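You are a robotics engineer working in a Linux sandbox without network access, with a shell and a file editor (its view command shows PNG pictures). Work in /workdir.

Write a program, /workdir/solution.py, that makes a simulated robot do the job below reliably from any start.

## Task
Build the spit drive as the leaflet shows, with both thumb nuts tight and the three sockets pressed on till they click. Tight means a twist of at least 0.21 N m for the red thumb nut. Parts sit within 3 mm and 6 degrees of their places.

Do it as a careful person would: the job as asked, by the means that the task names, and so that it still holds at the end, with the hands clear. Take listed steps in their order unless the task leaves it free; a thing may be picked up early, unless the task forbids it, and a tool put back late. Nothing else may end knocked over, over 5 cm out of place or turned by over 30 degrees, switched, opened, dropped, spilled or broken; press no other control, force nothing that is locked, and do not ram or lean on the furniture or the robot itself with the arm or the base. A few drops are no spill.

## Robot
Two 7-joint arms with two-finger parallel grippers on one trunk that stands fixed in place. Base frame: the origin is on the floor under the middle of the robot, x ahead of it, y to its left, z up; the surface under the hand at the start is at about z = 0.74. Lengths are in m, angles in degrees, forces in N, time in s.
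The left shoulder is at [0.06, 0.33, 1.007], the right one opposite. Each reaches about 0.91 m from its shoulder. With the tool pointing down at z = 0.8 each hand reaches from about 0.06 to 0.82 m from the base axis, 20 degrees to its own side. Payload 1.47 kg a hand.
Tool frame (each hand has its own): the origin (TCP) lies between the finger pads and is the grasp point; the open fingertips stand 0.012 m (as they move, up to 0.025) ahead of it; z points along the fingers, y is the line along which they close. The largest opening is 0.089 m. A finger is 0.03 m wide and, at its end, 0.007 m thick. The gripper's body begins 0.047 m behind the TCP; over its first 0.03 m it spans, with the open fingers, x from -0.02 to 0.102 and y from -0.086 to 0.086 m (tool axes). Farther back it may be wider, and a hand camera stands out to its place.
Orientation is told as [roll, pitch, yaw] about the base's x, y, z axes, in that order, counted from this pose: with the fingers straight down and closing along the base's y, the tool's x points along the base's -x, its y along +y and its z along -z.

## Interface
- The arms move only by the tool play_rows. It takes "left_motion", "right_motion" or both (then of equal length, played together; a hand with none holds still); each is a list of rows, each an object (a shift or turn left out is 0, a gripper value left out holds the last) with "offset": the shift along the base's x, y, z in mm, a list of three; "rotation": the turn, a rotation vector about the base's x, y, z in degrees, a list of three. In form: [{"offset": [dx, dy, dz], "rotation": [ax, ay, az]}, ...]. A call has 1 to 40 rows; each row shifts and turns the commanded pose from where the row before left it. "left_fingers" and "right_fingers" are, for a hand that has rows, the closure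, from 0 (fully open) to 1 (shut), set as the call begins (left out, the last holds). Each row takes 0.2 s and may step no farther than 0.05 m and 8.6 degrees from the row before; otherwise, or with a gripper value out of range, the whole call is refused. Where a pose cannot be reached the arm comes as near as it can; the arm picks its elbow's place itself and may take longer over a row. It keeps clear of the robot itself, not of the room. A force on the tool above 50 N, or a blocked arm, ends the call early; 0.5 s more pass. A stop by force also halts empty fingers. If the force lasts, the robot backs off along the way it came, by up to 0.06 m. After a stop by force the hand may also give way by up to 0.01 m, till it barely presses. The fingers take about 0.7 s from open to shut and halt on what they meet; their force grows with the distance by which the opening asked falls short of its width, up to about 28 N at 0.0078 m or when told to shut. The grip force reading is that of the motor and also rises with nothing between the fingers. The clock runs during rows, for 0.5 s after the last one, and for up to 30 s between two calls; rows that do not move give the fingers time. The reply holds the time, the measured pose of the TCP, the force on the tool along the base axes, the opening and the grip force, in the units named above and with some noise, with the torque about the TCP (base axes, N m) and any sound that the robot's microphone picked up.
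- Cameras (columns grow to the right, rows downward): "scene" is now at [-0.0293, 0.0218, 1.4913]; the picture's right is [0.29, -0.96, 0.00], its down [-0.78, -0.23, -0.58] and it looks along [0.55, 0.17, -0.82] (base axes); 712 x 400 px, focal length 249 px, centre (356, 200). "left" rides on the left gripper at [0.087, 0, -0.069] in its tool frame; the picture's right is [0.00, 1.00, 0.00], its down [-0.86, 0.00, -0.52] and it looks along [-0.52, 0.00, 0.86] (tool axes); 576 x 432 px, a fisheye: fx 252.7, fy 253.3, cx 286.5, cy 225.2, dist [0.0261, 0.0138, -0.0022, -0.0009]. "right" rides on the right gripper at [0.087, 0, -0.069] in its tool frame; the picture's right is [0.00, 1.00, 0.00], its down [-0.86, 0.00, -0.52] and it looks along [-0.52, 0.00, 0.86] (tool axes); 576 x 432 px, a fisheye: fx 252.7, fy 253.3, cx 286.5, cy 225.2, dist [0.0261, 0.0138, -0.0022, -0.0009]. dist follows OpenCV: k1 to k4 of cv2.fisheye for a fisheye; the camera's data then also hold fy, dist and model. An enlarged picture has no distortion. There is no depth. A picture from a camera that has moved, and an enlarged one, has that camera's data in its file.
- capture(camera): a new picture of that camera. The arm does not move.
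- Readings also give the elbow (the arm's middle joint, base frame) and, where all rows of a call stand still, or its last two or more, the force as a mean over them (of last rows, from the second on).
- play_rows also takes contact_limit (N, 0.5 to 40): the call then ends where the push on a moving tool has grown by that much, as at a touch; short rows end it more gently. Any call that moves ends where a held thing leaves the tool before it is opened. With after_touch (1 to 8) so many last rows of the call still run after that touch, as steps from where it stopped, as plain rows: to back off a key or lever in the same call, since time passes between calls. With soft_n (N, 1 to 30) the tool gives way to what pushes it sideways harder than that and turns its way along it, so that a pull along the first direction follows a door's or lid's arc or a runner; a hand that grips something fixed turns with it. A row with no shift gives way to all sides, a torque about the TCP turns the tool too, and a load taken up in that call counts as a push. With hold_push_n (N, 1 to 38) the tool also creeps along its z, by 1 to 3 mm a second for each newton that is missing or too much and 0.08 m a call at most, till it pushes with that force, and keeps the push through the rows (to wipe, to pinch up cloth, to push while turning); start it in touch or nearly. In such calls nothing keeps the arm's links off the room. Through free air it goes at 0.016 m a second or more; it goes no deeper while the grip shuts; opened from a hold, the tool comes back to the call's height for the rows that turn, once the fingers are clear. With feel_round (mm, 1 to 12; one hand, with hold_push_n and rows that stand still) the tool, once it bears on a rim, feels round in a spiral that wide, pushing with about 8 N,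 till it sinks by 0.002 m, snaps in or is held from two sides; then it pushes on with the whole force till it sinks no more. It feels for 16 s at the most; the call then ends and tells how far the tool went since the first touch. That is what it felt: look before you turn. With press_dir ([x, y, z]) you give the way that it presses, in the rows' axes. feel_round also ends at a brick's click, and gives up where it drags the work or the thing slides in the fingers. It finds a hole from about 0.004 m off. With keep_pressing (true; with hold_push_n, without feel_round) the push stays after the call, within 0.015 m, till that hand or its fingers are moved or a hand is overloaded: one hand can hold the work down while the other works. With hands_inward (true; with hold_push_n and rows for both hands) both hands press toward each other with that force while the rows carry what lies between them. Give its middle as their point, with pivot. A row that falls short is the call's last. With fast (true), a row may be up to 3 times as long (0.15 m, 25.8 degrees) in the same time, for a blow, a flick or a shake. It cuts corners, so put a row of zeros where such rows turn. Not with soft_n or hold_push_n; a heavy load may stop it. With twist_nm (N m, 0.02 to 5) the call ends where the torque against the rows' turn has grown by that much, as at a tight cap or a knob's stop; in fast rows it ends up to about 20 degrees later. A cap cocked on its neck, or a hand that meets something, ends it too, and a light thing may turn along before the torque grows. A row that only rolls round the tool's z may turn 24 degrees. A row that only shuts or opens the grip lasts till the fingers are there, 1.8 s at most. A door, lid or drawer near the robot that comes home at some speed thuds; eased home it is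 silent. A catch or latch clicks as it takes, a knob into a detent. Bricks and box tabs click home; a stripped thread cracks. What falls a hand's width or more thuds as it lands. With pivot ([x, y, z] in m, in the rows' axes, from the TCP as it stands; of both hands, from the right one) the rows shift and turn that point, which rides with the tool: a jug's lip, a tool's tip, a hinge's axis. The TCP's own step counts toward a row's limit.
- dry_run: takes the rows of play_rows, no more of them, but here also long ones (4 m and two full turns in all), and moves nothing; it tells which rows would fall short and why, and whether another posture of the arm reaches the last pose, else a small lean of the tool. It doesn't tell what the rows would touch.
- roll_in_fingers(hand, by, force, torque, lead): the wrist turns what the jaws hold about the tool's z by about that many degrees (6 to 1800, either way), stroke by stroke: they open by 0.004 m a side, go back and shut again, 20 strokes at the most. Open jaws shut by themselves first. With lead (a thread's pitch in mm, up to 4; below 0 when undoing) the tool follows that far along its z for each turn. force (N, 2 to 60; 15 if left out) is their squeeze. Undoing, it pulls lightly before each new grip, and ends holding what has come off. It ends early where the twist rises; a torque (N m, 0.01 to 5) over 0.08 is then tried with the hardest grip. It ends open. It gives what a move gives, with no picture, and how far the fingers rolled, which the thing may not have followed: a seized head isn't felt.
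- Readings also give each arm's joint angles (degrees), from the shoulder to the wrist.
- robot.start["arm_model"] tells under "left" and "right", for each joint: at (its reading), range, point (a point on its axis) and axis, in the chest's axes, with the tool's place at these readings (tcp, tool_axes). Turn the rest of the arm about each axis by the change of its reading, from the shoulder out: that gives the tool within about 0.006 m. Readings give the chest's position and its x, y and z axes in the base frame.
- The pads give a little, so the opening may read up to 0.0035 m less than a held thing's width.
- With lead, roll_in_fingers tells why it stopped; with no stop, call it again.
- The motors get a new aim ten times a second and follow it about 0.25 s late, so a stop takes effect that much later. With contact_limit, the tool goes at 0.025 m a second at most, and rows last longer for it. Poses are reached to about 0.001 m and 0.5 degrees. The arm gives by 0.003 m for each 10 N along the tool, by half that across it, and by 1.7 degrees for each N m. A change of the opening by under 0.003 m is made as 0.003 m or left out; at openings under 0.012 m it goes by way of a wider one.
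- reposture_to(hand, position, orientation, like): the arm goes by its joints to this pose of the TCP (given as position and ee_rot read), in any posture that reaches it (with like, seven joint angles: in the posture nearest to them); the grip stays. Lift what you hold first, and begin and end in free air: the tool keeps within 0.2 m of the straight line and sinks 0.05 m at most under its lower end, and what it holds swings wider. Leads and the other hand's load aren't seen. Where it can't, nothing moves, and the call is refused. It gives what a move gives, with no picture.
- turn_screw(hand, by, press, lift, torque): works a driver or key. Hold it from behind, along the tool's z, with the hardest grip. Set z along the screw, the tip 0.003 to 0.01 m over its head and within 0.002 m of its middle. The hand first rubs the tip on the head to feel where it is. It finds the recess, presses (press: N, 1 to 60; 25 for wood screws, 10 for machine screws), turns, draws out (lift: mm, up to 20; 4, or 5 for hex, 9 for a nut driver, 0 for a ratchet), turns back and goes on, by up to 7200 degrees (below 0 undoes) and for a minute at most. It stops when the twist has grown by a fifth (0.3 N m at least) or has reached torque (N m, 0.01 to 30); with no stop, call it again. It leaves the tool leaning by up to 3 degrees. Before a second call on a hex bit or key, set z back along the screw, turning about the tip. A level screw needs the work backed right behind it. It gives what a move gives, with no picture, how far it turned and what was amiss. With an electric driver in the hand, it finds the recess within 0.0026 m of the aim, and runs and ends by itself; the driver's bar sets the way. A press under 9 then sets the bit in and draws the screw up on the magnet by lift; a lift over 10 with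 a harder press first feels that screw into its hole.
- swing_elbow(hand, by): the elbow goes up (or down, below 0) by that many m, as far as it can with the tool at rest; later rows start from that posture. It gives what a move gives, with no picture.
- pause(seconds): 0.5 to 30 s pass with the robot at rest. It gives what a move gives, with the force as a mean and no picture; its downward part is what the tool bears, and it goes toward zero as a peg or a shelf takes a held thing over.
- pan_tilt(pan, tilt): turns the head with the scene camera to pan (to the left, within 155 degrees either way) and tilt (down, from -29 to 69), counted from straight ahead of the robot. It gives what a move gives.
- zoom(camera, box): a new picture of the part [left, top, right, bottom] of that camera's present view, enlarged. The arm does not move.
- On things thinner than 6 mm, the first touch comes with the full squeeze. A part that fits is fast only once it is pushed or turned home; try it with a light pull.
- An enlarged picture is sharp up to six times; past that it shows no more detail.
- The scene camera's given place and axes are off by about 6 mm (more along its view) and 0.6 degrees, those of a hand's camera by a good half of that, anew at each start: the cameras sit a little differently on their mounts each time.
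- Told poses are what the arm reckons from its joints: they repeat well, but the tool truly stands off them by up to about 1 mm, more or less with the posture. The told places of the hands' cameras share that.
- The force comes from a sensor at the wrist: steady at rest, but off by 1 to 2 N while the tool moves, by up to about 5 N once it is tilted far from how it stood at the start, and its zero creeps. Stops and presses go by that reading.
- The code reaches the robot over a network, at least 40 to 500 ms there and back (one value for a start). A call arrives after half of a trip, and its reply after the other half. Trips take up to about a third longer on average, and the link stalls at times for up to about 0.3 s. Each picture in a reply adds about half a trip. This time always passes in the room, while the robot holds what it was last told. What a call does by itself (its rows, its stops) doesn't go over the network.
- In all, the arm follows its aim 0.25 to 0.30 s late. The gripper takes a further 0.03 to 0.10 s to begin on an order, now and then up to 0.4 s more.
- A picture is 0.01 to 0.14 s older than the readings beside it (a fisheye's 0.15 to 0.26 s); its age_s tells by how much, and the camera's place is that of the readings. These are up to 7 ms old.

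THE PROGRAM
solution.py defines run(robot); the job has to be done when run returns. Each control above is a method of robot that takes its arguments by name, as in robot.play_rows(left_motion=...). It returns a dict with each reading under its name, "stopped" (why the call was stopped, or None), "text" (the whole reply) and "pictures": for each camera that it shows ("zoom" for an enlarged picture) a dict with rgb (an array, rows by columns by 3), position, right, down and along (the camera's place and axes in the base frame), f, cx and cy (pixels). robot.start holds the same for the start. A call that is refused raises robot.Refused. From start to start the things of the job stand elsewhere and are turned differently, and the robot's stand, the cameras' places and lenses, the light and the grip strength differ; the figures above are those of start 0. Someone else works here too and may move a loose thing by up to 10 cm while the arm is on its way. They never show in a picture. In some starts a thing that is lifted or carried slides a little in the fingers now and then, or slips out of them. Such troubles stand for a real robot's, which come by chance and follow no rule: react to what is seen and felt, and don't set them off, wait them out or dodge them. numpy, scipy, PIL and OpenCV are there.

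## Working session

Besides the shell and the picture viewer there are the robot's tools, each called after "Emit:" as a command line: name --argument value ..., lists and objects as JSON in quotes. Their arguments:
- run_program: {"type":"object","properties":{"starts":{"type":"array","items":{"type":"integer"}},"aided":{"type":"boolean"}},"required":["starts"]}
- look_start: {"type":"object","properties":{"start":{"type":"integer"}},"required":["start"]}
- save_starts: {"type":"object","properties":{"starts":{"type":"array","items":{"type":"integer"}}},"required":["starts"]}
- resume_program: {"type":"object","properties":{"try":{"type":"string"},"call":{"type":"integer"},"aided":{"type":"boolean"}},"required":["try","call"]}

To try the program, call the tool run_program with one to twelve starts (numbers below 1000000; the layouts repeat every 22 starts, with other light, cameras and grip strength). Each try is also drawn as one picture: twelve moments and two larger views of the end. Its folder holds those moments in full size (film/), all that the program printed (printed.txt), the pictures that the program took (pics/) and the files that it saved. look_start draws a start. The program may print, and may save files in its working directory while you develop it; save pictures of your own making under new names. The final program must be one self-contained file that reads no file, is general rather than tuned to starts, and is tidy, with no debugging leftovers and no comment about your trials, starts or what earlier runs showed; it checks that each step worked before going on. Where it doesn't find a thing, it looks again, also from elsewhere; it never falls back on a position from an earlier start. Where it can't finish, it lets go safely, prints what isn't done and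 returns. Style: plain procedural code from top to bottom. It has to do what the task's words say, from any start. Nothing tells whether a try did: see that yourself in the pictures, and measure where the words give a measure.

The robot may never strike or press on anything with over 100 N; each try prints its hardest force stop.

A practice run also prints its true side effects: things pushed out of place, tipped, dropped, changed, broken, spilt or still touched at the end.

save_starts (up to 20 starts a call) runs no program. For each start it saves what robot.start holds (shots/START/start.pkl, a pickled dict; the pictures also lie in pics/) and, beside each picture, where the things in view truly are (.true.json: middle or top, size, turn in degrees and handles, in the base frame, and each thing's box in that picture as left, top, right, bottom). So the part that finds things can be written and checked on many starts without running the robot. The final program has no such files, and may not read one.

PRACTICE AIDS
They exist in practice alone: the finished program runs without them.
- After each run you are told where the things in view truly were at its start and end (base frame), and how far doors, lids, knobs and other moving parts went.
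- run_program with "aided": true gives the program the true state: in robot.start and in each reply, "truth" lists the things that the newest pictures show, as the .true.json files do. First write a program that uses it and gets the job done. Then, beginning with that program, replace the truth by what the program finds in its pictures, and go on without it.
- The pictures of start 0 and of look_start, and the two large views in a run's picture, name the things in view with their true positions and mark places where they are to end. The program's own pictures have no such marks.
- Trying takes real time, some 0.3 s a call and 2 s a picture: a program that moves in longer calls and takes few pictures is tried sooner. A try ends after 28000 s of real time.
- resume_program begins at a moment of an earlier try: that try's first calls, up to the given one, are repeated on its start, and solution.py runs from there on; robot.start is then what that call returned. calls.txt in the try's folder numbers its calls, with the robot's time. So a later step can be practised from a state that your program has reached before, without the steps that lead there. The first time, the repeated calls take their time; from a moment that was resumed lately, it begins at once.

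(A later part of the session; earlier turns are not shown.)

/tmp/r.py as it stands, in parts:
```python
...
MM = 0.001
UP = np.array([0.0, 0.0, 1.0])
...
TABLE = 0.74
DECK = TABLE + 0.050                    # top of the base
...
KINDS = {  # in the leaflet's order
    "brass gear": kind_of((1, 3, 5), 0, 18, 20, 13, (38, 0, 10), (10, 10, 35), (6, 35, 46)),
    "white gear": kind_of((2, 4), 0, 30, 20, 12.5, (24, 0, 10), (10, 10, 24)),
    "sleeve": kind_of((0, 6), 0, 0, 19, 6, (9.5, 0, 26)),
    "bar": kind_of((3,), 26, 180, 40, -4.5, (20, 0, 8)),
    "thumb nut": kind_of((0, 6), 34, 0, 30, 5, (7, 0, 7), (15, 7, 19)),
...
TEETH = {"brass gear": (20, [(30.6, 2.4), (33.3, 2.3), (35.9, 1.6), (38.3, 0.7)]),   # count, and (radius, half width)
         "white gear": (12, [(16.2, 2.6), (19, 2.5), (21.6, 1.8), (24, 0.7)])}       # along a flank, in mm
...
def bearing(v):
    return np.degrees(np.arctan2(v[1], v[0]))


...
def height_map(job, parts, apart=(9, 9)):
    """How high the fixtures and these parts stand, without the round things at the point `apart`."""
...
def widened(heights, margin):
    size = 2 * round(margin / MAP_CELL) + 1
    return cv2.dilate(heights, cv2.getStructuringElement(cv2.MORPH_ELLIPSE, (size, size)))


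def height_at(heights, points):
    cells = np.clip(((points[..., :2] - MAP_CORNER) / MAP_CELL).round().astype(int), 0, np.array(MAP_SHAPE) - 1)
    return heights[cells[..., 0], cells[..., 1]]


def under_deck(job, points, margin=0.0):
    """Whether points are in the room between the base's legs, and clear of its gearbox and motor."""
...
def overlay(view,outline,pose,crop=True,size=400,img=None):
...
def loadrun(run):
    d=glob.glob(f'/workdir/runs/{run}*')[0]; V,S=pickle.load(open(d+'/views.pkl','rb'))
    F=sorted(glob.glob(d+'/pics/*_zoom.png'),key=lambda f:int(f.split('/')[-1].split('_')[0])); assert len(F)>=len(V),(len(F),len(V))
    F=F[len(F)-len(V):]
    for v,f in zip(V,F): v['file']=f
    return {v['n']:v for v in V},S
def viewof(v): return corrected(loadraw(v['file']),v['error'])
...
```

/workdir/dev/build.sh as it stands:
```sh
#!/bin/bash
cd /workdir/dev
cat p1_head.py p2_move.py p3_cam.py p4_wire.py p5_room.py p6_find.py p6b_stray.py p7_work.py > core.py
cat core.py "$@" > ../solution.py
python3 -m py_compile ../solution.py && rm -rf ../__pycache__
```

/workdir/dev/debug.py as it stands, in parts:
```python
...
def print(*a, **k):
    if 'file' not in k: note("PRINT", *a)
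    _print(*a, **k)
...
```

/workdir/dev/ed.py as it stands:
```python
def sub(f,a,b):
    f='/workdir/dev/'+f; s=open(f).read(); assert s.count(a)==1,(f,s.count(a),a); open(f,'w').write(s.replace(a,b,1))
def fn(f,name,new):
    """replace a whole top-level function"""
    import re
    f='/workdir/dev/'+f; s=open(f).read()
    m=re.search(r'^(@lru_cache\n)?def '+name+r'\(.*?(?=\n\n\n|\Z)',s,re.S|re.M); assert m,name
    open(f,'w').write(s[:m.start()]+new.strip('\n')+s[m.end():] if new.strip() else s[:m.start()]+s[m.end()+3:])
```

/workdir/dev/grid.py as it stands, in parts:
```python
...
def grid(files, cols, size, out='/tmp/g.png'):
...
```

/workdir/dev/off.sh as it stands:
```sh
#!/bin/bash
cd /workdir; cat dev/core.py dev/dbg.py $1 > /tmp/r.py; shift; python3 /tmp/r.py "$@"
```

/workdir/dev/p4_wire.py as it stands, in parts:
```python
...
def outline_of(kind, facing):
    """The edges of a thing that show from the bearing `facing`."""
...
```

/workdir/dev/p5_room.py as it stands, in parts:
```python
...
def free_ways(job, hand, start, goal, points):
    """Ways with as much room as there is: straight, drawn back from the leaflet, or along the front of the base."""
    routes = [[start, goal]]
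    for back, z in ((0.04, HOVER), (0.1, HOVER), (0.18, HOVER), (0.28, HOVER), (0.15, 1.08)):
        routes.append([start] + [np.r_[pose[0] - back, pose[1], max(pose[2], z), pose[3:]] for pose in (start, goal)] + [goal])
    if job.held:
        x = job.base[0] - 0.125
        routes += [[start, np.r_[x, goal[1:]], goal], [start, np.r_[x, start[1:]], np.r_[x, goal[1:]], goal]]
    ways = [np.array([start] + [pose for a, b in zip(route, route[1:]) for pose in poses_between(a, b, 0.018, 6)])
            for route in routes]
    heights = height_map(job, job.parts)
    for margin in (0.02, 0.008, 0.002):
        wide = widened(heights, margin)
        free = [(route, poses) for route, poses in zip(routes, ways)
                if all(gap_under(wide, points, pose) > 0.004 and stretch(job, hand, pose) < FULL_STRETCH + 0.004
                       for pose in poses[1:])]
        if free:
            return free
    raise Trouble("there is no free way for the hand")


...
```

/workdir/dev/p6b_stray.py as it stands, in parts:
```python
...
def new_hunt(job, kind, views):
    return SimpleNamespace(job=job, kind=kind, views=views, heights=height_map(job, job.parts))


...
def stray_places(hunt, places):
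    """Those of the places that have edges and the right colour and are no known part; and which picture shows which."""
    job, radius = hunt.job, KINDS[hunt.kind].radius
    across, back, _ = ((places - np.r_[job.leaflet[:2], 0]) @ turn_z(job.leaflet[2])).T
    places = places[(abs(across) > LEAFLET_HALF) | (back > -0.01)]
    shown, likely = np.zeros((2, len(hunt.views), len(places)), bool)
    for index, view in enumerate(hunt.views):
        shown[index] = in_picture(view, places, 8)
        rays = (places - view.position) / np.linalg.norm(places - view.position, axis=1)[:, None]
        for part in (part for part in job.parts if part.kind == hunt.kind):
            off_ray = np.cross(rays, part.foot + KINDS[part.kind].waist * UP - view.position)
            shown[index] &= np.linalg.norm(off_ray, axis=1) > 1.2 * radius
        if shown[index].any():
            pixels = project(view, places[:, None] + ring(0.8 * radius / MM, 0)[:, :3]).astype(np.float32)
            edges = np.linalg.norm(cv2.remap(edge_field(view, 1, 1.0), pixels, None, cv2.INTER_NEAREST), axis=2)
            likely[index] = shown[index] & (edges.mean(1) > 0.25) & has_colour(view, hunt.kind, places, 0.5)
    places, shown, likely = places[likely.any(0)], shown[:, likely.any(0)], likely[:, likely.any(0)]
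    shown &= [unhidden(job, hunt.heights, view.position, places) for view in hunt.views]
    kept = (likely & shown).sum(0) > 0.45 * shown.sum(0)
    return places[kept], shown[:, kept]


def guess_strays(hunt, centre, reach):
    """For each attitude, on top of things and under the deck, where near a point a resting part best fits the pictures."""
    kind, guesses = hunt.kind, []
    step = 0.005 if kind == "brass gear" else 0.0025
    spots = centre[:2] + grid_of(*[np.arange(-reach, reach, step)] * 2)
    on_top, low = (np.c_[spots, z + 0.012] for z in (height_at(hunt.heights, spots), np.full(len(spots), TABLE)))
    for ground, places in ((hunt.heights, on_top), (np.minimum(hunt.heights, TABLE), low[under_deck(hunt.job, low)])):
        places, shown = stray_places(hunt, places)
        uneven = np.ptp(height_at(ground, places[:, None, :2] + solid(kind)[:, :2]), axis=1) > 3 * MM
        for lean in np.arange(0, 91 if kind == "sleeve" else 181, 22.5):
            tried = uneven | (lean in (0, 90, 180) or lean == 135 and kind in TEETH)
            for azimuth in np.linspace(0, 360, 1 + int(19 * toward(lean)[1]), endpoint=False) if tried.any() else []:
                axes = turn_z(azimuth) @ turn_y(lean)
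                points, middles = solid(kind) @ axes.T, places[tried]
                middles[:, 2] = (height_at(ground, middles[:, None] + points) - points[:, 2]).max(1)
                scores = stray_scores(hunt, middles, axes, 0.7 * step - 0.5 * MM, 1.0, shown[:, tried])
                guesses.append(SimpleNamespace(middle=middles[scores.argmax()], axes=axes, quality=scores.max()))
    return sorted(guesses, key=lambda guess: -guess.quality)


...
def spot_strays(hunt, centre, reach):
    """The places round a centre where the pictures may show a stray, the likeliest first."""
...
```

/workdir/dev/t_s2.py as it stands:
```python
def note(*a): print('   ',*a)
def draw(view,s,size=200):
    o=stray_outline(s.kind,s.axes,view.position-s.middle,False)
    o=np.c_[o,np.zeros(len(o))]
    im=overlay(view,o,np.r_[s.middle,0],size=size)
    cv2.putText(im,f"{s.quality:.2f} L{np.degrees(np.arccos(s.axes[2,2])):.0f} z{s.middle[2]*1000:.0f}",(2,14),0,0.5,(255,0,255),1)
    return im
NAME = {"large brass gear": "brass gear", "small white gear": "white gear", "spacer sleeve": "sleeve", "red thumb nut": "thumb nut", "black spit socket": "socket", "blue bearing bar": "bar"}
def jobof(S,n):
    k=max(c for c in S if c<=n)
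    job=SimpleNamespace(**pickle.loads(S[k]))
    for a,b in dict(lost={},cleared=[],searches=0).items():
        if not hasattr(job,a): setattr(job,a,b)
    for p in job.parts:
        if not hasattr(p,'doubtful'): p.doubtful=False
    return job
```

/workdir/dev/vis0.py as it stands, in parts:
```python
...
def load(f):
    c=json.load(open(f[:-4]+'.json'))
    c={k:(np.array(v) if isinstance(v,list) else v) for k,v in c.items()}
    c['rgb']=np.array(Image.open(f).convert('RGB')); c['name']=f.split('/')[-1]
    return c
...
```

View /tmp/g.png

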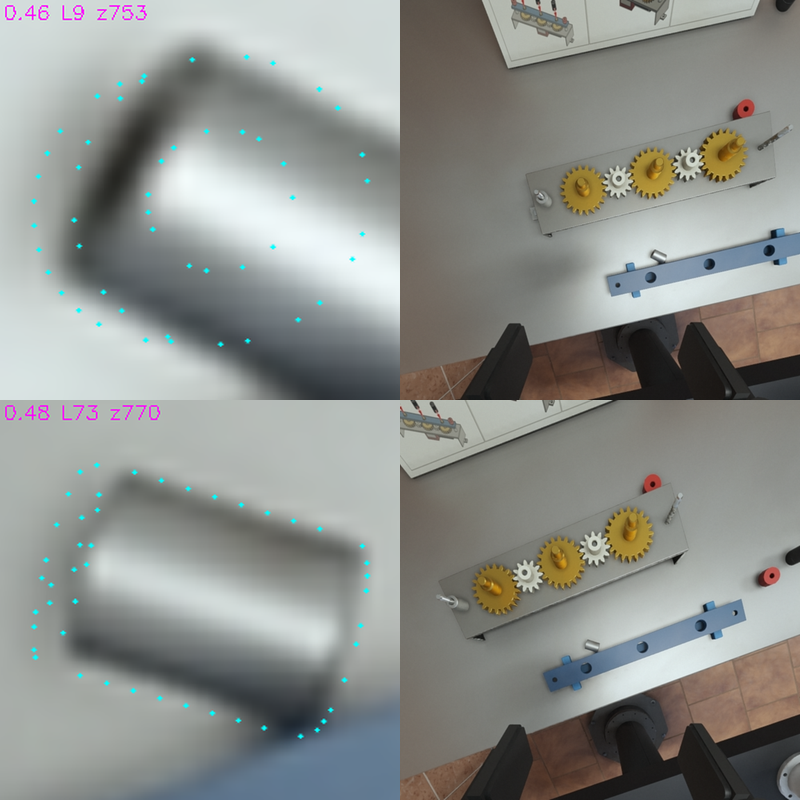

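```bash
cd /workdir/dev; python3 - <<'EOF'
from ed import *
sub('p6b_stray.py','''        for part in (part for part in job.parts if part.kind == hunt.kind):
            off_ray = np.cross(rays, part.foot + KINDS[part.kind].waist * UP - view.position)
            shown[index] &= np.linalg.norm(off_ray, axis=1) > 1.2 * radius
''','''        for part in (part for part in job.parts if part.kind != "bar"):
            for size, bottom, top in KINDS[part.kind].tiers[part.kind in TEETH and part.kind != hunt.kind:]:
                off_ray = np.cross(rays, part.foot + (bottom + top) / 2 * UP - view.position)
                shown[index] &= np.linalg.norm(off_ray, axis=1) > size + 4 * MM
''')
sub('p6b_stray.py','''    on_top, low = (np.c_[spots, z + 0.012] for z in (height_at(hunt.heights, spots), np.full(len(spots), TABLE)))
    for ground, places in ((hunt.heights, on_top), (np.minimum(hunt.heights, TABLE), low[under_deck(hunt.job, low)])):''','''    on_top, low = (np.c_[spots, z + 0.012] for z in (height_at(hunt.ground, spots), np.full(len(spots), TABLE)))
    for ground, places in ((hunt.ground, on_top), (np.minimum(hunt.ground, TABLE), low[under_deck(hunt.job, low)])):''')
sub('p6b_stray.py','''    return SimpleNamespace(job=job, kind=kind, views=views, heights=height_map(job, job.parts))''','''    heights = height_map(job, job.parts)
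    return SimpleNamespace(job=job, kind=kind, views=views, heights=heights, ground=-widened(-heights, 4 * MM))''')
EOF
./build.sh debug.py; cd ..; cat > /tmp/t.py <<'EOF'
exec(open('/workdir/dev/t_s2.py').read())
V,S=loadrun('024_start12'); job=jobof(S,234); job.held=None
job.parts=[p for p in job.parts if p.kind!='sleeve' or p.post is not None]
for ns,c,reach in (((232,),job.base,(0.35,0.65)),((246,),job.base,(0.35,0.65)),((232,246),np.array([.52,-.016,.75]),(0.125,0.125))):
    t=time.time(); r=spot_strays(new_hunt(job,'sleeve',[viewof(V[n]) for n in ns]),c,reach); print(ns,time.time()-t,len(r))
EOF
dev/off.sh /tmp/t.py; sed -n 60,125p dev/p4_wire.py
```

```text
    hunch sleeve 0.93[361. -41. 750.] 0.93[843. -51. 781.] 0.86[493.  11. 750.] 0.83[ 361. -144.  750.]
(232,) 4.140760660171509 8
    hunch sleeve 0.90[ 358. -116.  750.] 0.89[851.  69. 780.] 0.88[ 358. -114.  750.] 0.87[ 483. -201.  776.]
(246,) 4.126481294631958 8
    hunch sleeve 1.01[492.  12. 750.] 0.96[633.  69. 814.] 0.96[628. 124. 813.] 0.89[633. -48. 815.]
(232, 246) 2.731992244720459 5
    tooth.append(placed(lines([[root, -1, 10], [root, 1, 10]], 3), 180 / count))
    return np.vstack([placed(np.vstack(tooth), 360 * k / count) for k in range(count)])


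def square_hole():
    return lines([[7.2, 0, 32], [0, 7.2, 32], [-7.2, 0, 32], [0, -7.2, 32], [7.2, 0, 32]], 1.2)


def outline_of(kind, facing):
    """The edges of a thing that show from the bearing `facing`."""
    if kind == "brass gear":
        pieces = [teeth(kind), ring(4.9, 46), ring(5.9, 45, facing), ring(10, 33.5, facing), flanks(10, 14, 32, facing)]
    elif kind == "white gear":
        pieces = [teeth(kind), ring(4.3, 23.3), ring(5, 24), ring(9.8, 23.6), ring(10, 10, facing)]
    elif kind == "sleeve":
        pieces = [ring(4.3, 25.3), ring(5, 26), ring(9.3, 25.3), ring(9.3, 0, facing), flanks(9.3, 2, 24, facing)]
    elif kind == "thumb nut":
        pieces = [ring(4.2, 18.4), ring(4.8, 19), ring(14.5, 19), ring(14.7, 7, facing)]
    elif kind == "socket":
        pieces = [square_hole(), ring(13.35, 32), ring(13.35, 0, facing), flanks(13.35, 2, 30, facing)]
    elif kind == "pin":
        pieces = [ring(2.8, 0), ring(4, -1.2, facing), flanks(4, -12, -2, facing)]
    elif kind == "stud":
        pieces = [ring(3, 0), ring(4, -1, facing), flanks(4, -12, -2, facing)]
    elif kind == "bar":
        holes = [placed(ring(radius, 8), 0, (place, 0, 0))
                 for place, radius in zip(POSTS[[0, 1, 3, 5, 6]], (5.2, 10.9, 10.9, 10.9, 5.2))]
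        pieces = holes + [rectangle(*BAR_HALF, 8, 6)]
    elif kind == "base":
        pieces = [placed(outline_of("stud" if abs(place) == STUD else "pin", facing - 90), 0, (place, 0, top - DECK))
                  for place, top in zip(POSTS, POST_TOPS)] + [rectangle(*BASE_HALF, 0, 14)]
    else:
        corners = [[side * LEAFLET_HALF, -up * LEAFLET_LEAN, up * LEAFLET_HEIGHT]
                   for side, up in ((-1, 0), (1, 0), (1, 1), (-1, 1), (-1, 0))]
        pieces = [lines(np.array(corners) / MM + 2 * UP, 20)]
    outline = np.vstack(pieces)
    if kind in ("bar", "base"):
        outline[:, 6] = 1
    return outline


# ---------------------------------------------------------------- matching outlines

def edge_field(view, blur, power):
    """Each pixel's edge direction as a doubled angle; power 1 leaves the contrast out."""
    blur = round(max(blur, 0.8) * 2) / 2
    if (blur, power) not in view.edges:
        image = cv2.GaussianBlur(np.sqrt(view.rgb.astype(np.float32) + 8), (0, 0), blur)
        gx, gy = cv2.Sobel(image, cv2.CV_32F, 1, 0), cv2.Sobel(image, cv2.CV_32F, 0, 1)
        energy = (gx * gx + gy * gy).sum(2)
        scale = (energy + 4 * np.median(energy) + 0.02 / blur ** 2) ** -power
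        view.edges[blur, power] = np.dstack([(gx * gx - gy * gy).sum(2) * scale, 2 * (gx * gy).sum(2) * scale])
    return view.edges[blur, power]


def edge_scores(view, outline, shifts, blur, power=1.0):
    """How well the picture's edges follow the outline at each of the shifts (blur in m)."""
    distance = np.linalg.norm(shifts.mean(0) + outline[:, :3].mean(0) - view.position)
    field = edge_field(view, blur * view.f / distance, power).astype(np.float32)
    points = ((outline[:, :3] - view.position) @ view.axes).astype(np.float32)
    along = (outline[:, 3:6] @ view.axes).astype(np.float32)
    cx, cy, f = np.float32([*view.centre, view.f])
    scores = []
    for batch in np.array_split((shifts @ view.axes).astype(np.float32), len(shifts) // 4000 + 1):
        depth = np.maximum(batch[:, 2:] + points[:, 2], 0.001)
        x, y = (batch[:, :1] + points[:, 0]) / depth, (batch[:, 1:2] + points[:, 1]) / depth
```

```bash
cd /workdir/dev; ./build.sh debug.py x_slip.py
```

```text
(no output)
```

Emit:
run_program --starts '[0,2]' --aided true

```text
start 0: the program ran to its end; ended at 1231 s after 533 calls; force stops 0; side effects: none; picture: runs/027_start0/film.png
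truly, at the start (base frame, m): large brass gear middle [0.676, 0.308, 0.763], turned 22.0 degrees; large brass gear middle [0.586, 0.49, 0.763], turned -28.0 degrees; large brass gear middle [0.463, 0.516, 0.763], turned 135.0 degrees; small white gear middle [0.761, -0.156, 0.752], turned 71.0 degrees; spacer sleeve middle [0.453, 0.608, 0.753], turned 97.0 degrees; small white gear middle [0.493, -0.242, 0.752], turned -52.0 degrees; spacer sleeve middle [0.339, 0.32, 0.753], turned -162.0 degrees; blue bearing bar middle [0.434, 0.24, 0.758], turned -93.0 degrees; red thumb nut middle [0.395, -0.215, 0.749], turned 168.0 degrees; red thumb nut middle [0.51, -0.046, 0.749], turned -60.0 degrees; black spit socket middle [0.348, -0.157, 0.756], turned -149.0 degrees; black spit socket middle [0.437, -0.097, 0.756], turned 139.0 degrees; black spit socket middle [0.711, -0.289, 0.756], turned 67.0 degrees; bar rest middle [0.434, 0.24, 0.747], turned -93.0 degrees
truly, at the end (base frame, m): large brass gear middle [0.776, 0.234, 0.763], turned -23.0 degrees; large brass gear middle [0.575, 0.16, 0.813], turned -54.0 degrees; large brass gear middle [0.575, 0.273, 0.813], turned 108.0 degrees; small white gear middle [0.761, -0.156, 0.752], turned 71.0 degrees; spacer sleeve middle [0.453, 0.608, 0.753], turned 97.0 degrees; small white gear middle [0.493, -0.242, 0.752], turned -52.0 degrees; spacer sleeve middle [0.339, 0.32, 0.753], turned -162.0 degrees; blue bearing bar middle [0.434, 0.24, 0.758], turned -93.0 degrees; red thumb nut middle [0.395, -0.215, 0.749], turned 168.0 degrees; red thumb nut middle [0.51, -0.046, 0.749], turned -60.0 degrees; black spit socket middle [0.348, -0.157, 0.756], turned -149.0 degrees; black spit socket middle [0.437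, -0.097, 0.756], turned 139.0 degrees; black spit socket middle [0.711, -0.289, 0.756], turned 67.0 degrees
the brass gear slipped out of the fingers; trying again
no loose brass gear is to be seen; trying again
no loose brass gear is to be seen; trying again
no loose brass gear is to be seen; trying again
no loose brass gear is to be seen; trying again
Giving up: no loose brass gear is to be seen.
Not done: brass gear, white gear, sleeve, bar, thumb nut, socket

start 2: the program ran to its end; ended at 344 s after 154 calls; force stops 2, the hardest at 60 N; side effects: none; picture: runs/027_start2/film.png
truly, at the start (base frame, m): large brass gear middle [0.686, 0.162, 0.763], turned 111.0 degrees; large brass gear middle [0.59, 0.453, 0.763], turned -147.0 degrees; large brass gear middle [0.548, 0.216, 0.763], turned -41.0 degrees; small white gear middle [0.741, -0.328, 0.752], turned 174.0 degrees; spacer sleeve middle [0.698, 0.244, 0.753], turned 40.0 degrees; small white gear middle [0.541, -0.446, 0.752], turned -109.0 degrees; spacer sleeve middle [0.676, 0.299, 0.753], turned -126.0 degrees; blue bearing bar middle [0.398, 0.017, 0.758], turned -101.0 degrees; red thumb nut middle [0.656, -0.047, 0.749], turned -15.0 degrees; red thumb nut middle [0.385, -0.238, 0.749], turned -177.0 degrees; black spit socket middle [0.504, -0.542, 0.756], turned -112.0 degrees; black spit socket middle [0.339, -0.301, 0.756], turned 109.0 degrees; black spit socket middle [0.411, -0.493, 0.756], turned 13.0 degrees; bar rest middle [0.398, 0.017, 0.747], turned -101.0 degrees
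truly, at the end (base frame, m): large brass gear middle [0.686, 0.162, 0.763], turned 111.0 degrees; large brass gear middle [0.541, 0.103, 0.813], turned -87.0 degrees; large brass gear middle [0.548, 0.216, 0.763], turned -41.0 degrees; small white gear middle [0.741, -0.328, 0.752], turned 174.0 degrees; spacer sleeve middle [0.698, 0.244, 0.753], turned 40.0 degrees; small white gear middle [0.541, -0.446, 0.752], turned -109.0 degrees; spacer sleeve middle [0.676, 0.299, 0.753], turned -126.0 degrees; blue bearing bar middle [0.398, 0.017, 0.758], turned -101.0 degrees; red thumb nut middle [0.656, -0.047, 0.749], turned -15.0 degrees; red thumb nut middle [0.385, -0.238, 0.749], turned -177.0 degrees; black spit socket middle [0.504, -0.542, 0.756], turned -112.0 degrees; black spit socket middle [0.339, -0.301, 0.756], turned 109.0 degrees; black spit socket middle [0.411, -0.493, 0.756], turned 13.0 degrees
the left hand was stopped on its way: the arm does not reach there; trying again
the left hand was stopped on its way: the arm does not reach there; trying again
the left hand was stopped on its way: the arm does not reach there; trying again
the left hand was stopped on its way: the arm does not reach there; trying again
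the left hand was stopped on its way: the arm does not reach there; trying again
the left hand was stopped on its way: the arm does not reach there; trying again
the left hand was stopped on its way: the arm does not reach there; trying again
the left hand was stopped on its way: the arm does not reach there; trying again
the left hand was stopped on its way: the arm does not reach there; trying again
the brass gear slipped out of the fingers; trying again
no hand can take the brass gear to its place; trying again
no hand can take the brass gear to its place; trying again
no hand can take the brass gear to its place; trying again
no hand can take the brass gear to its place; trying again
no hand can take the brass gear to its place; trying again
Giving up: no hand can take the brass gear to its place.
Not done: brass gear, white gear, sleeve, bar, thumb nut, socket
```

```bash
cd /workdir/runs; grep -v '   \. \|  parts' 027_start0/log.txt | sed 's/  */ /g' | cut -c1-170 | sed -n 6,40p; echo; sed 's/  */ /g' 027_start2/log.txt | grep -v ' parts' | sed -n '/ plan /,$p' | cut -c1-190 | sed -n 14,60p
```

```text
#53 77s measure brass gear [-0.675 0.375 0. ] 0.85
#53 77s plan brass gear 5 left [ 0.463 0.517 0.778 21.094 0. ] [ 0.575 0.274 0.828 -5.967 0. ] 1.06 
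#60 91s grip brass gear [0.281 0.9 0.281] 0.24 0.00 0.78 [0.785 0.794 0.794]
#66 99s touch -0.10
#69 102s seat brass gear [-0.1 0. 0.1] 0.10 0.88 [0. 0. 0.25] 0.88
#69 102s == move_part brass gear 0
#71 104s measure brass gear [ 0.375 -0.3 0. ] 0.84
#71 104s plan brass gear 3 left [0.586 0.491 0.778 7.747 0. ] [ 0.575 0.161 0.828 -17.863 0. ] 1.36 
#80 122s grip brass gear [0.169 0.956 1.069] 0.48 0.00 0.75 [0.754 0.763 0.763]
#84 128s touch -0.30
#87 131s seat brass gear [-0.1 0. 0.5] 0.22 0.88 [ 0.094 -0.094 0.812] 0.88
#87 131s == move_part brass gear 0
#89 134s measure brass gear [0.15 0. 0. ] 0.86
#89 134s plan brass gear 1 left [ 0.676 0.309 0.778 -7.958 0. ] [ 0.575 0.048 0.828 -29.745 0. ] 1.07 
#94 144s FORCED SLIP brass gear [ 0.626 0.179 0.887 -18.498 -0.3 ]
#96 147s PRINT the brass gear slipped out of the fingers; trying again
#101 158s seat brass gear [ 0.9 0.8 20.3] -5.17 0.05 [ 1.125 -7.688 -3.5 ] 0.06
#111 186s hunch brass gear 0.64[739. 216. 778.] 0.22[614. 181. 837.]
#119 212s stray brass gear 3 [757.4 210.6 787.453] [ 0.753 0.644 -0.132] 0.12
#119 212s truly [([0.776, 0.234, 0.763], 0)]
#121 221s hunch brass gear 0.60[770. 246. 823.] 0.39[620. 291. 831.] 0.31[770. 231. 819.]
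#128 239s stray brass gear 3 [752.344 223.768 793.18 ] [ 0.537 0.736 -0.411] 0.14
#128 239s truly [([0.776, 0.234, 0.763], 0)]
#132 252s hunch brass gear 0.46[620. 266. 828.] 0.39[775. 281. 802.] 0.28[745. 251. 777.] 0.25[775. 286. 802.]
#138 270s stray brass gear 3 0.00
#138 270s truly [([0.575, 0.273, 0.813], 0)]
#140 275s hunch brass gear
#142 279s hunch brass gear 0.50[750. 236. 773.] 0.42[745. 241. 780.]
#148 297s stray brass gear 3 [749.844 216.268 782.237] [ 0.793 0.604 -0.083] 0.12
#148 297s truly [([0.776, 0.234, 0.763], 0)]
#152 313s hunch brass gear 0.50[765. 201. 812.] 0.48[615. 291. 837.] 0.38[585. 206. 828.] 0.32[610. 196. 834.]
#161 341s stray brass gear 3 [754.844 222.768 790.953] [ 0.785 0.55 -0.285] 0.15
#161 341s truly [([0.776, 0.234, 0.763], 0)]
#165 355s hunch brass gear
#167 359s hunch brass gear

#68 119s . play l 7 {} [600.6 339.9 910.2 -18.3 0. ] F [0.1, 0.3, -0.2] w 0.03 J [ 0 17 -1 105 1 58 -20] 
#69 123s . play l 11 {} [ 250.3 559.1 1049.3 20. 0. ] F [0.0, 0.2, 0.2] w 0.03 J [-24 -38 -19 135 -12 82 -17] 
#70 125s . repo l 0 {'hand': 'left'} [ 250.1 560.4 1050.4 20. 0.1] F [0.0, 0.2, 0.1] w 0.03 J [-48 -36 -2 135 -1 81 -29] 
#70 125s == move_part brass gear -50
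#71 129s . play l 13 {'left_fingers': 0.33} [599.6 339.3 908.7 -48.1 0. ] F [0.0, 0.2, 0.1] w 0.06 J [-22 18 23 106 -8 58 -44] 
#72 129s measure brass gear [-14.25 3.75 0. ] 0.71
#72 129s plan brass gear 5 left [ 0.586 0.343 0.778 -51.811 0. ] [ 0.575 0.129 0.828 -72.184 0. ] 0.97 
#73 131s . play l 1 {'left_fingers': 0.66} [585.7 342.6 910.5 -51.8 -0.1] F [0.0, 0.1, -0.2] w 0.03 J [-23 15 24 109 -7 57 -48] 
#74 132s . play l 3 {} [585.5 342.5 826.4 -51.8 -0.1] F [-0.2, 0.5, 0.4] w 0.03 J [-21 22 21 114 -11 46 -45] 
#75 135s . play l 2 {'contact_limit': 5} [585.3 343.7 778.7 -51.7 0.2] F [0.0, 0.2, 0.0] w 0.03 J [-20 28 19 116 -14 39 -43] 
#76 136s . play l 1 {'contact_limit': 5} [586.5 342.2 778.8 -52.3 -0.1] F [-0.2, 0.3, -0.1] w 0.03 J [-20 28 20 115 -14 40 -44] 
#77 137s . play l 1 {'contact_limit': 5} [585.3 343.7 777.5 -51.5 0.1] F [-0.3, 0.2, 0.2] w 0.03 J [-20 28 19 115 -14 39 -43] 
#78 138s . play l 1 {'contact_limit': 5} [586.3 342.2 778.6 -52. 0.1] F [0.0, 0.5, 0.1] w 0.03 J [-20 28 19 115 -14 39 -44] 
#79 139s . play l 1 {'left_fingers': 1.0} [586.2 342.4 778.4 -52. 0.1] F [0.3, 0.5, 0.1] w 0.02 J [-20 28 19 115 -14 39 -44] 
#80 146s . play l 32 {} [556.1 103.5 861.7 -73.2 0.5] F [-30.7, -23.4, 5.8] w 0.02 J [ -7 26 35 106 -15 55 -39] 
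#80 146s PRINT the left hand was stopped on its way: the arm does not reach there; trying again
#81 153s . play l 29 {} [618. 344.7 826.3 -72. -0.7] F [-0.4, 0.2, -3.4] w 0.02 J [-21 27 22 108 -16 45 -62] 
#81 153s PRINT the left hand was stopped on its way: the arm does not reach there; trying again
#82 154s . play l 3 {} [620.5 359.1 827.6 -72.1 0. ] F [-0.4, 0.4, -3.8] w 0.02 J [-23 29 22 105 -14 50 -66] 
#83 157s . play l 2 {'contact_limit': 5} [620.1 358.8 777.6 -72. 0.2] F [-0.4, 0.3, -2.3] w 0.02 J [-22 34 20 106 -16 43 -64] ['stopped in row 2 (left hand): the force on the tool changed by
#84 158s . play l 1 {'left_fingers': 0.66} [620.2 359.8 777.8 -72. 0.2] F [-0.1, 0.3, 0.1] w 0.03 J [-22 34 20 106 -16 43 -64] 
#85 160s . play l 7 {} [619.2 359.4 910.1 -72.1 0.2] F [-0.2, 0.2, 0.1] w 0.03 J [-24 22 24 101 -10 60 -69] 
#86 164s . play l 12 {} [ 250.2 560.1 1050.2 20.2 0.2] F [-0.1, -0.1, -0.1] w 0.03 J [-53 -36 2 135 1 81 -32] 
#87 164s . repo l 0 {'hand': 'left'} [ 250.1 559.8 1050. 19.9 0.1] F [-0.1, 0.4, 0.1] w 0.03 J [-51 -36 1 135 0 81 -31] 
#87 164s == move_part brass gear -100
#88 169s . play l 17 {'left_fingers': 0.33} [620.4 358.8 910.2 -95.6 -0.1] F [-0.2, 0.0, 0.2] w 0.06 J [-19 21 18 100 -8 60 -94] 
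#89 169s measure brass gear [-0.075 -2.85 0. ] 0.78
#89 169s plan brass gear 5 left [ 0.62 0.357 0.778 -97.053 0. ] [ 0.575 0.129 0.828 -108.184 0. ] 1.18 
#90 171s . play l 1 {'left_fingers': 0.66} [619.8 357.2 910.1 -97.1 -0.1] F [-0.2, 0.3, 0.2] w 0.03 J [-19 21 18 100 -8 60 -95] 
#91 172s . play l 3 {} [620.5 355.9 826.8 -97.1 -0.1] F [0.0, 0.4, -0.1] w 0.03 J [-20 28 19 105 -12 49 -92] 
#92 175s . play l 2 {'contact_limit': 5} [619.7 357.4 778.6 -97.1 -0.1] F [0.0, 0.3, 0.3] w 0.03 J [-19 33 18 106 -14 43 -90] 
#93 176s . play l 1 {'contact_limit': 5} [619.3 356.3 778.6 -97.1 0.4] F [-0.3, 0.2, 0.3] w 0.03 J [-19 33 18 107 -14 42 -91] 
#94 177s . play l 1 {'contact_limit': 5} [620.4 356.7 777.3 -97.1 -0.2] F [0.0, 0.3, 0.4] w 0.03 J [-19 33 18 106 -14 42 -90] 
#95 178s . play l 1 {'contact_limit': 5} [620.6 356.6 778.2 -97.1 -0.1] F [-0.2, 0.3, 0.4] w 0.03 J [-19 33 18 106 -14 43 -90] 
#96 179s . play l 1 {'left_fingers': 1.0} [620.6 356.8 778.1 -97.1 -0.1] F [0.6, 0.2, 0.3] w 0.02 J [-19 33 18 106 -14 43 -90] 
#97 187s . play l 35 {} [ 572.3 118.8 864.4 -108.5 1. ] F [-4.8, -9.7, 1.5] w 0.02 J [ -7 26 32 105 -15 54 -76] 
#97 187s PRINT the left hand was stopped on its way: the arm does not reach there; trying again
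#98 193s . play l 27 {} [ 543.1 331. 822.6 -107.9 -1.1] F [0.1, 0.3, -3.6] w 0.02 J [ -21 15 22 125 -10 41 -100] 
#98 193s PRINT the left hand was stopped on its way: the arm does not reach there; trying again
#99 194s . play l 3 {} [ 539.1 339.1 828.3 -108. 0.1] F [0.0, 0.0, -3.7] w 0.02 J [ -23 14 22 125 -8 42 -103] 
#100 198s . play l 2 {'contact_limit': 5} [ 540.1 340.3 777. -108. 0.1] F [-0.2, 0.6, -3.5] w 0.02 J [ -21 21 20 126 -12 35 -100] ['stopped in row 2 (left hand): the force on the tool change
#101 199s . play l 1 {'left_fingers': 0.66} [ 540.5 341.3 777.1 -108. 0.1] F [-0.1, 0.2, -0.1] w 0.03 J [ -21 21 20 126 -12 35 -100] 
#102 201s . play l 7 {} [ 540.3 340.6 910.7 -108. -0.1] F [-0.1, 0.6, -0.4] w 0.03 J [ -24 6 23 120 -3 54 -107] 
#103 205s . play l 17 {} [ 249.6 560.5 1050.2 20.2 0.2] F [-0.1, 0.3, -0.2] w 0.03 J [-58 -36 5 135 3 81 -34] 
#104 206s . repo l 0 {'hand': 'left'} [ 249.8 560.4 1049.8 20. 0.1] F [-0.3, 0.6, -0.1] w 0.03 J [-48 -36 -2 135 -1 81 -29] 
#104 206s == move_part brass gear 50
#105 210s . play l 12 {'left_fingers': 0.33} [539.4 340.1 910. 30.1 -0.3] F [0.0, 0.4, -0.1] w 0.06 J [-33 7 32 120 -4 55 32] 
```

```bash
cd /workdir/runs; sed 's/  */ /g' 027_start2/log.txt | grep -v ' \. ' | cut -c1-250 | sed -n 1,26p; python3 -c "
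import json,glob
for f in glob.glob('/workdir/shots/2/*scene*.true.json')+glob.glob('/workdir/shots/2/pics/*scene*.true.json'):
    print([t for t in json.load(open(f)) if 'base' in t['name'] or 'rest' in t['name']])"
```

```text
#13 20s base [ 3. -18.5] 89.74 0.25
#16 22s base [1. 0.] 90.79 0.21
#19 26s base [ 6. 35.5] 89.32 0.35
#26 34s calib right 6 12 7 [ 5.861 9.987 -7.32 29.769 -20.476 -24.275] [574.218 18.215 90.605]
#28 38s calib right 7 20 13 [ 1.355 1.21 -7.978 -1.271 2.297 -1.807] [574.978 15.596 89.938]
#30 42s parts ba(400,73,1.00) br(686,160,0.30) wh(741,-329,0.79) wh(540,-449,0.70) th(656,-48,0.91) so(502,-546,0.83) sl(699,241,0.70)
#32 46s parts ba(400,73,1.00) br(686,160,0.30) wh(741,-329,0.83) wh(541,-447,0.59) th(656,-49,0.93) so(502,-546,0.50) sl(699,241,0.70) so(409,-494,0.84) sl(427,-606,0.56)
#34 49s parts ba(400,73,1.00) br(686,160,0.30) wh(740,-329,0.82) wh(541,-448,0.81) th(655,-50,0.91) so(504,-544,0.86) sl(699,241,0.70) so(410,-495,0.86) th(385,-239,0.95) so(338,-301,0.80) sl(237,-511,0.60)
#38 60s base [-1. 6.] 90.36 0.32
#49 73s calib left 6 16 13 [ 0.444 -3.954 3.206 -2.671 -2.81 -0.952] [574.491 16.033 89.816]
#51 78s parts ba(400,74,1.00) br(685,162,0.25) wh(740,-329,0.82) wh(541,-448,0.81) th(656,-48,0.88) so(504,-544,0.86) sl(698,243,0.80) so(410,-495,0.86) th(385,-239,0.95) so(338,-301,0.80) br(590,452,0.34) sl(677,298,0.78)
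#53 81s parts ba(400,74,1.00) br(685,161,0.45) wh(740,-329,0.82) wh(541,-448,0.81) th(656,-48,0.88) so(504,-544,0.86) sl(698,243,0.77) so(410,-495,0.86) th(385,-239,0.95) so(338,-301,0.80) br(589,453,0.35) sl(681,314,0.70)
#55 85s parts ba(400,74,1.00) br(685,161,0.50) wh(740,-329,0.82) wh(541,-448,0.81) th(656,-48,0.88) so(504,-544,0.86) sl(698,243,0.79) so(410,-495,0.86) th(385,-239,0.95) so(338,-301,0.80) br(590,452,0.38) sl(676,299,0.82) br(548,215,0.42)
#55 85s == move_part brass gear 0
#57 89s measure brass gear [-0.375 0.525 0. ] 0.79
#57 89s parts ba(400,74,1.00) br(685,161,0.50) wh(740,-329,0.82) wh(541,-448,0.81) th(656,-48,0.88) so(504,-544,0.86) sl(698,243,0.79) so(410,-495,0.86) th(385,-239,0.95) so(338,-301,0.80) br(589,452,0.78) sl(676,299,0.82) br(548,215,0.42)
#57 89s plan brass gear 5 left [ 0.589 0.452 0.778 -3.031 0. ] [ 0.575 0.129 0.828 -18.184 0. ] 1.61 
#63 105s PRINT the left hand was stopped on its way: the arm does not reach there; trying again
#64 112s PRINT the left hand was stopped on its way: the arm does not reach there; trying again
#70 125s == move_part brass gear -50
#72 129s measure brass gear [-14.25 3.75 0. ] 0.71
#72 129s parts ba(400,74,1.00) br(685,161,0.50) wh(740,-329,0.82) wh(541,-448,0.81) th(656,-48,0.88) so(504,-544,0.86) sl(698,243,0.79) so(410,-495,0.86) th(385,-239,0.95) so(338,-301,0.80) sl(675,298,0.81) br(548,215,0.81) br(585,343,0.76)
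#72 129s plan brass gear 5 left [ 0.586 0.343 0.778 -51.811 0. ] [ 0.575 0.129 0.828 -72.184 0. ] 0.97 
#80 146s PRINT the left hand was stopped on its way: the arm does not reach there; trying again
#81 153s PRINT the left hand was stopped on its way: the arm does not reach there; trying again
#87 164s == move_part brass gear -100Traceback (most recent call last):
  File "<string>", line 4, in <module>
    print([t for t in json.load(open(f)) if 'base' in t['name'] or 'rest' in t['name']])
                                                      ~^^^^^^^^
TypeError: string indices must be integers, not 'str'
```

View /workdir/runs/027_start2/film.png

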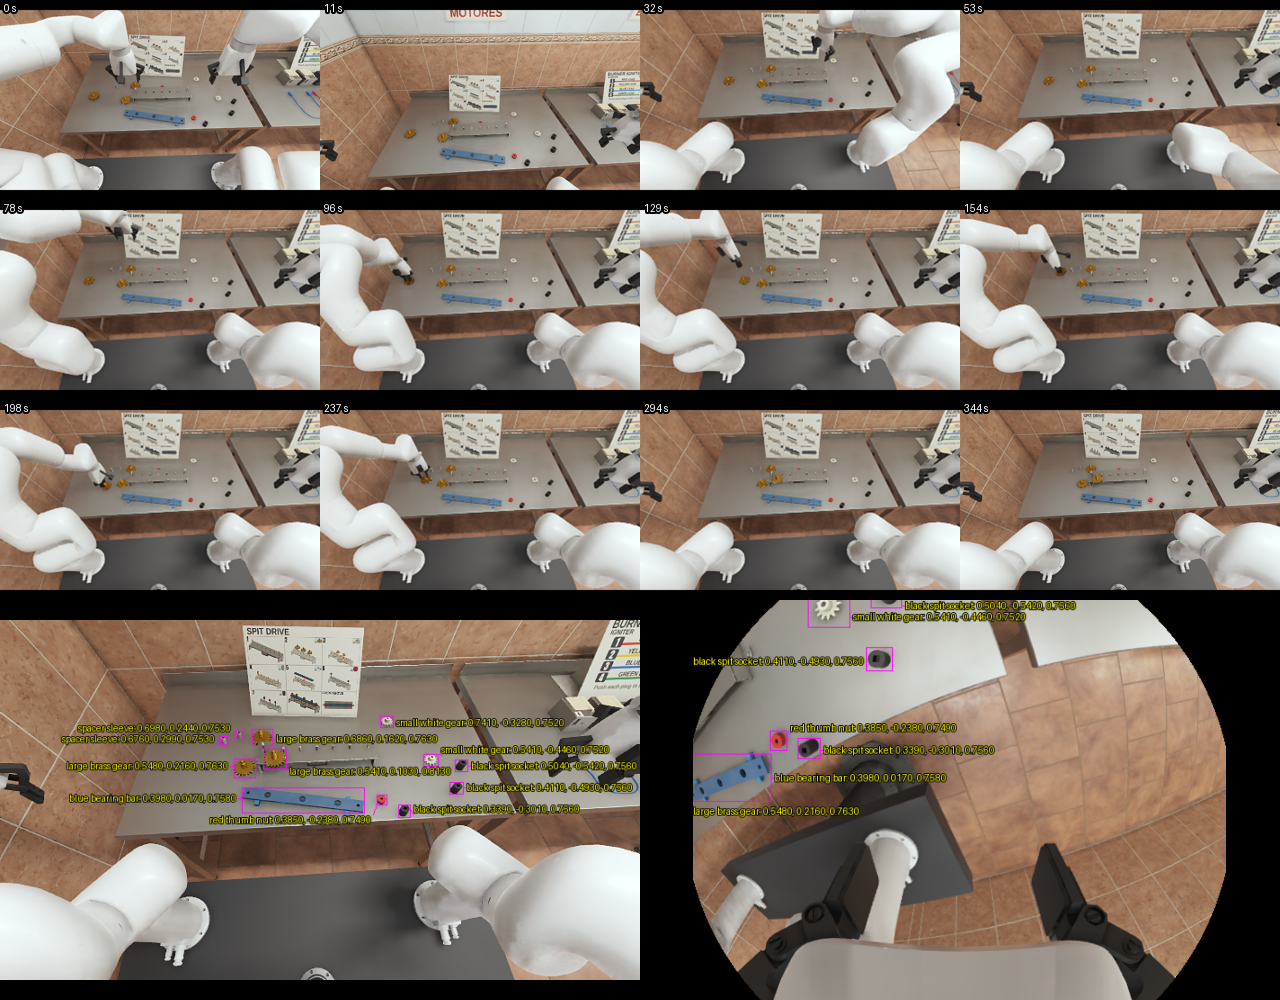

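```bash
cd /workdir; cat > /tmp/t.py <<'EOF'
exec(open('/workdir/dev/t_s2.py').read())
V,S=loadrun('027_start2')
ims=[]
for n in list(V)[:14]:
    v=V[n]; print(n,v['camera'],None if v['base'] is None else v['base']*[1000,1000,1])
for n in (5,13,16,19,22,38):
    n=min(V,key=lambda k:abs(k-n)); view=viewof(V[n]); 
    o=outline_of('base',bearing(view.position[:2]-[.575,-.04]))
    ims.append(overlay(view,o,[.575,-.0405,DECK,89.9],crop=False))
grid(ims,3,430)
EOF
dev/off.sh /tmp/t.py; sed -n 125,182p dev/p4_wire.py
```

```text
5 scene None
8 scene [569.62 -28.    90.79]
11 scene [569.62 -28.    90.79]
13 right [569.62 -28.    90.79]
14 right [569.62 -28.    90.79]
16 right [569.62 -28.    90.79]
17 right [569.62 -28.    90.79]
19 right [569.62 -28.    90.79]
20 right [575.62   7.5   89.32]
22 right [575.62   7.5   89.32]
24 right [575.62   7.5   89.32]
26 right [575.62   7.5   89.32]
28 right [575.62   7.5   89.32]
30 right [574.98  15.6   89.94]
        x, y = (batch[:, :1] + points[:, 0]) / depth, (batch[:, 1:2] + points[:, 1]) / depth
        dx, dy = along[:, 0] - x * along[:, 2], along[:, 1] - y * along[:, 2]
        edge = cv2.remap(field, cx + f * x, cy + f * y, cv2.INTER_LINEAR)
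        agreement = edge[..., 0] * (dy * dy - dx * dx) - edge[..., 1] * 2 * dx * dy
        scores.append((agreement / (dx * dx + dy * dy + 1e-9)).mean(1))
    return np.concatenate(scores)


def grid_of(*axes):
    return np.stack(np.meshgrid(*axes, indexing="ij"), -1).reshape(-1, len(axes))


def fit(view, outline, start, span, step, finest=0.1 * MM):
    """Fit [x, y, z, yaw, lean] within start +- span, from a grid of that step down to a fine one.

    The lean is about the y axis. Returns the pose and its quality, from 0 (no such edges) to 1.
    """
    def posed(yaw, lean):
        result, axes = placed(outline, yaw), turn_y(lean)
        return np.c_[(result[:, :3] - middle) @ axes.T + middle, result[:, 3:6] @ axes.T]

    middle = UP * outline[:, 2].mean()
    best, span = np.array(start, float), np.array(span, float)
    reach = np.linalg.norm(outline[:, :3] - middle, axis=1).max()
    while True:
        steps = np.r_[[step] * 3, [np.degrees(1.5 * step / reach)] * 2]
        ranges = [b + s * np.arange(-n, n + 1) for b, s, n in zip(best, steps, np.ceil(span / steps - 1e-6))]
        shifts, turns = grid_of(*ranges[:3]), grid_of(*ranges[3:])
        scores = np.array([edge_scores(view, posed(*turn), shifts, 0.5 * step, 0.8) for turn in turns])
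        i, j = np.unravel_index(scores.argmax(), scores.shape)
        best = np.r_[shifts[j], turns[i]]
        if step <= finest:
            break
        span, step = np.where(span > 0, steps, 0), step / 2
    edges = posed(*best[3:])
    shown = in_picture(view, edges[:, :3] + best[:3], 0).mean()
    quality = edge_scores(view, edges, best[None, :3], 0.25 * MM)[0] / max(shown, 0.4)
    return np.r_[best[:3] + middle - turn_y(best[4]) @ middle, best[3:]], quality


def fit_upright(view, kind, foot, reach, step=1.2 * MM):
    """Fit a thing that stands upright near a known place."""
    outline = outline_of(kind, bearing(view.position - foot))
    return fit(view, outline, [*foot, 0, 0], [reach, reach, 0, KINDS[kind].period / 2 if kind in KINDS else 0, 0], step)


def fit_held(view, kind, foot, yaw, head, span):
    """Fit a part between the fingers, in axes that are turned to the head: it can only lean about y."""
    frame = turn_z(head)
    turned = SimpleNamespace(**{**vars(view), "position": view.position @ frame, "axes": frame.T @ view.axes})
    outline = placed(outline_of(kind, 0), yaw - head)
    if "gear" in kind:
        ahead, aside = outline[:, 0], abs(outline[:, 1])
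        outline = outline[(outline[:, 6] == 0) | (ahead > 0.003 + 0.4 * (KINDS[kind].radius - aside))]
    pose, quality = fit(turned, outline, [*foot @ frame, 0, 0], span, (1.5 if kind == "bar" else 0.9) * MM)
    return frame @ pose[:3], pose[3] + yaw, pose[4], quality
```

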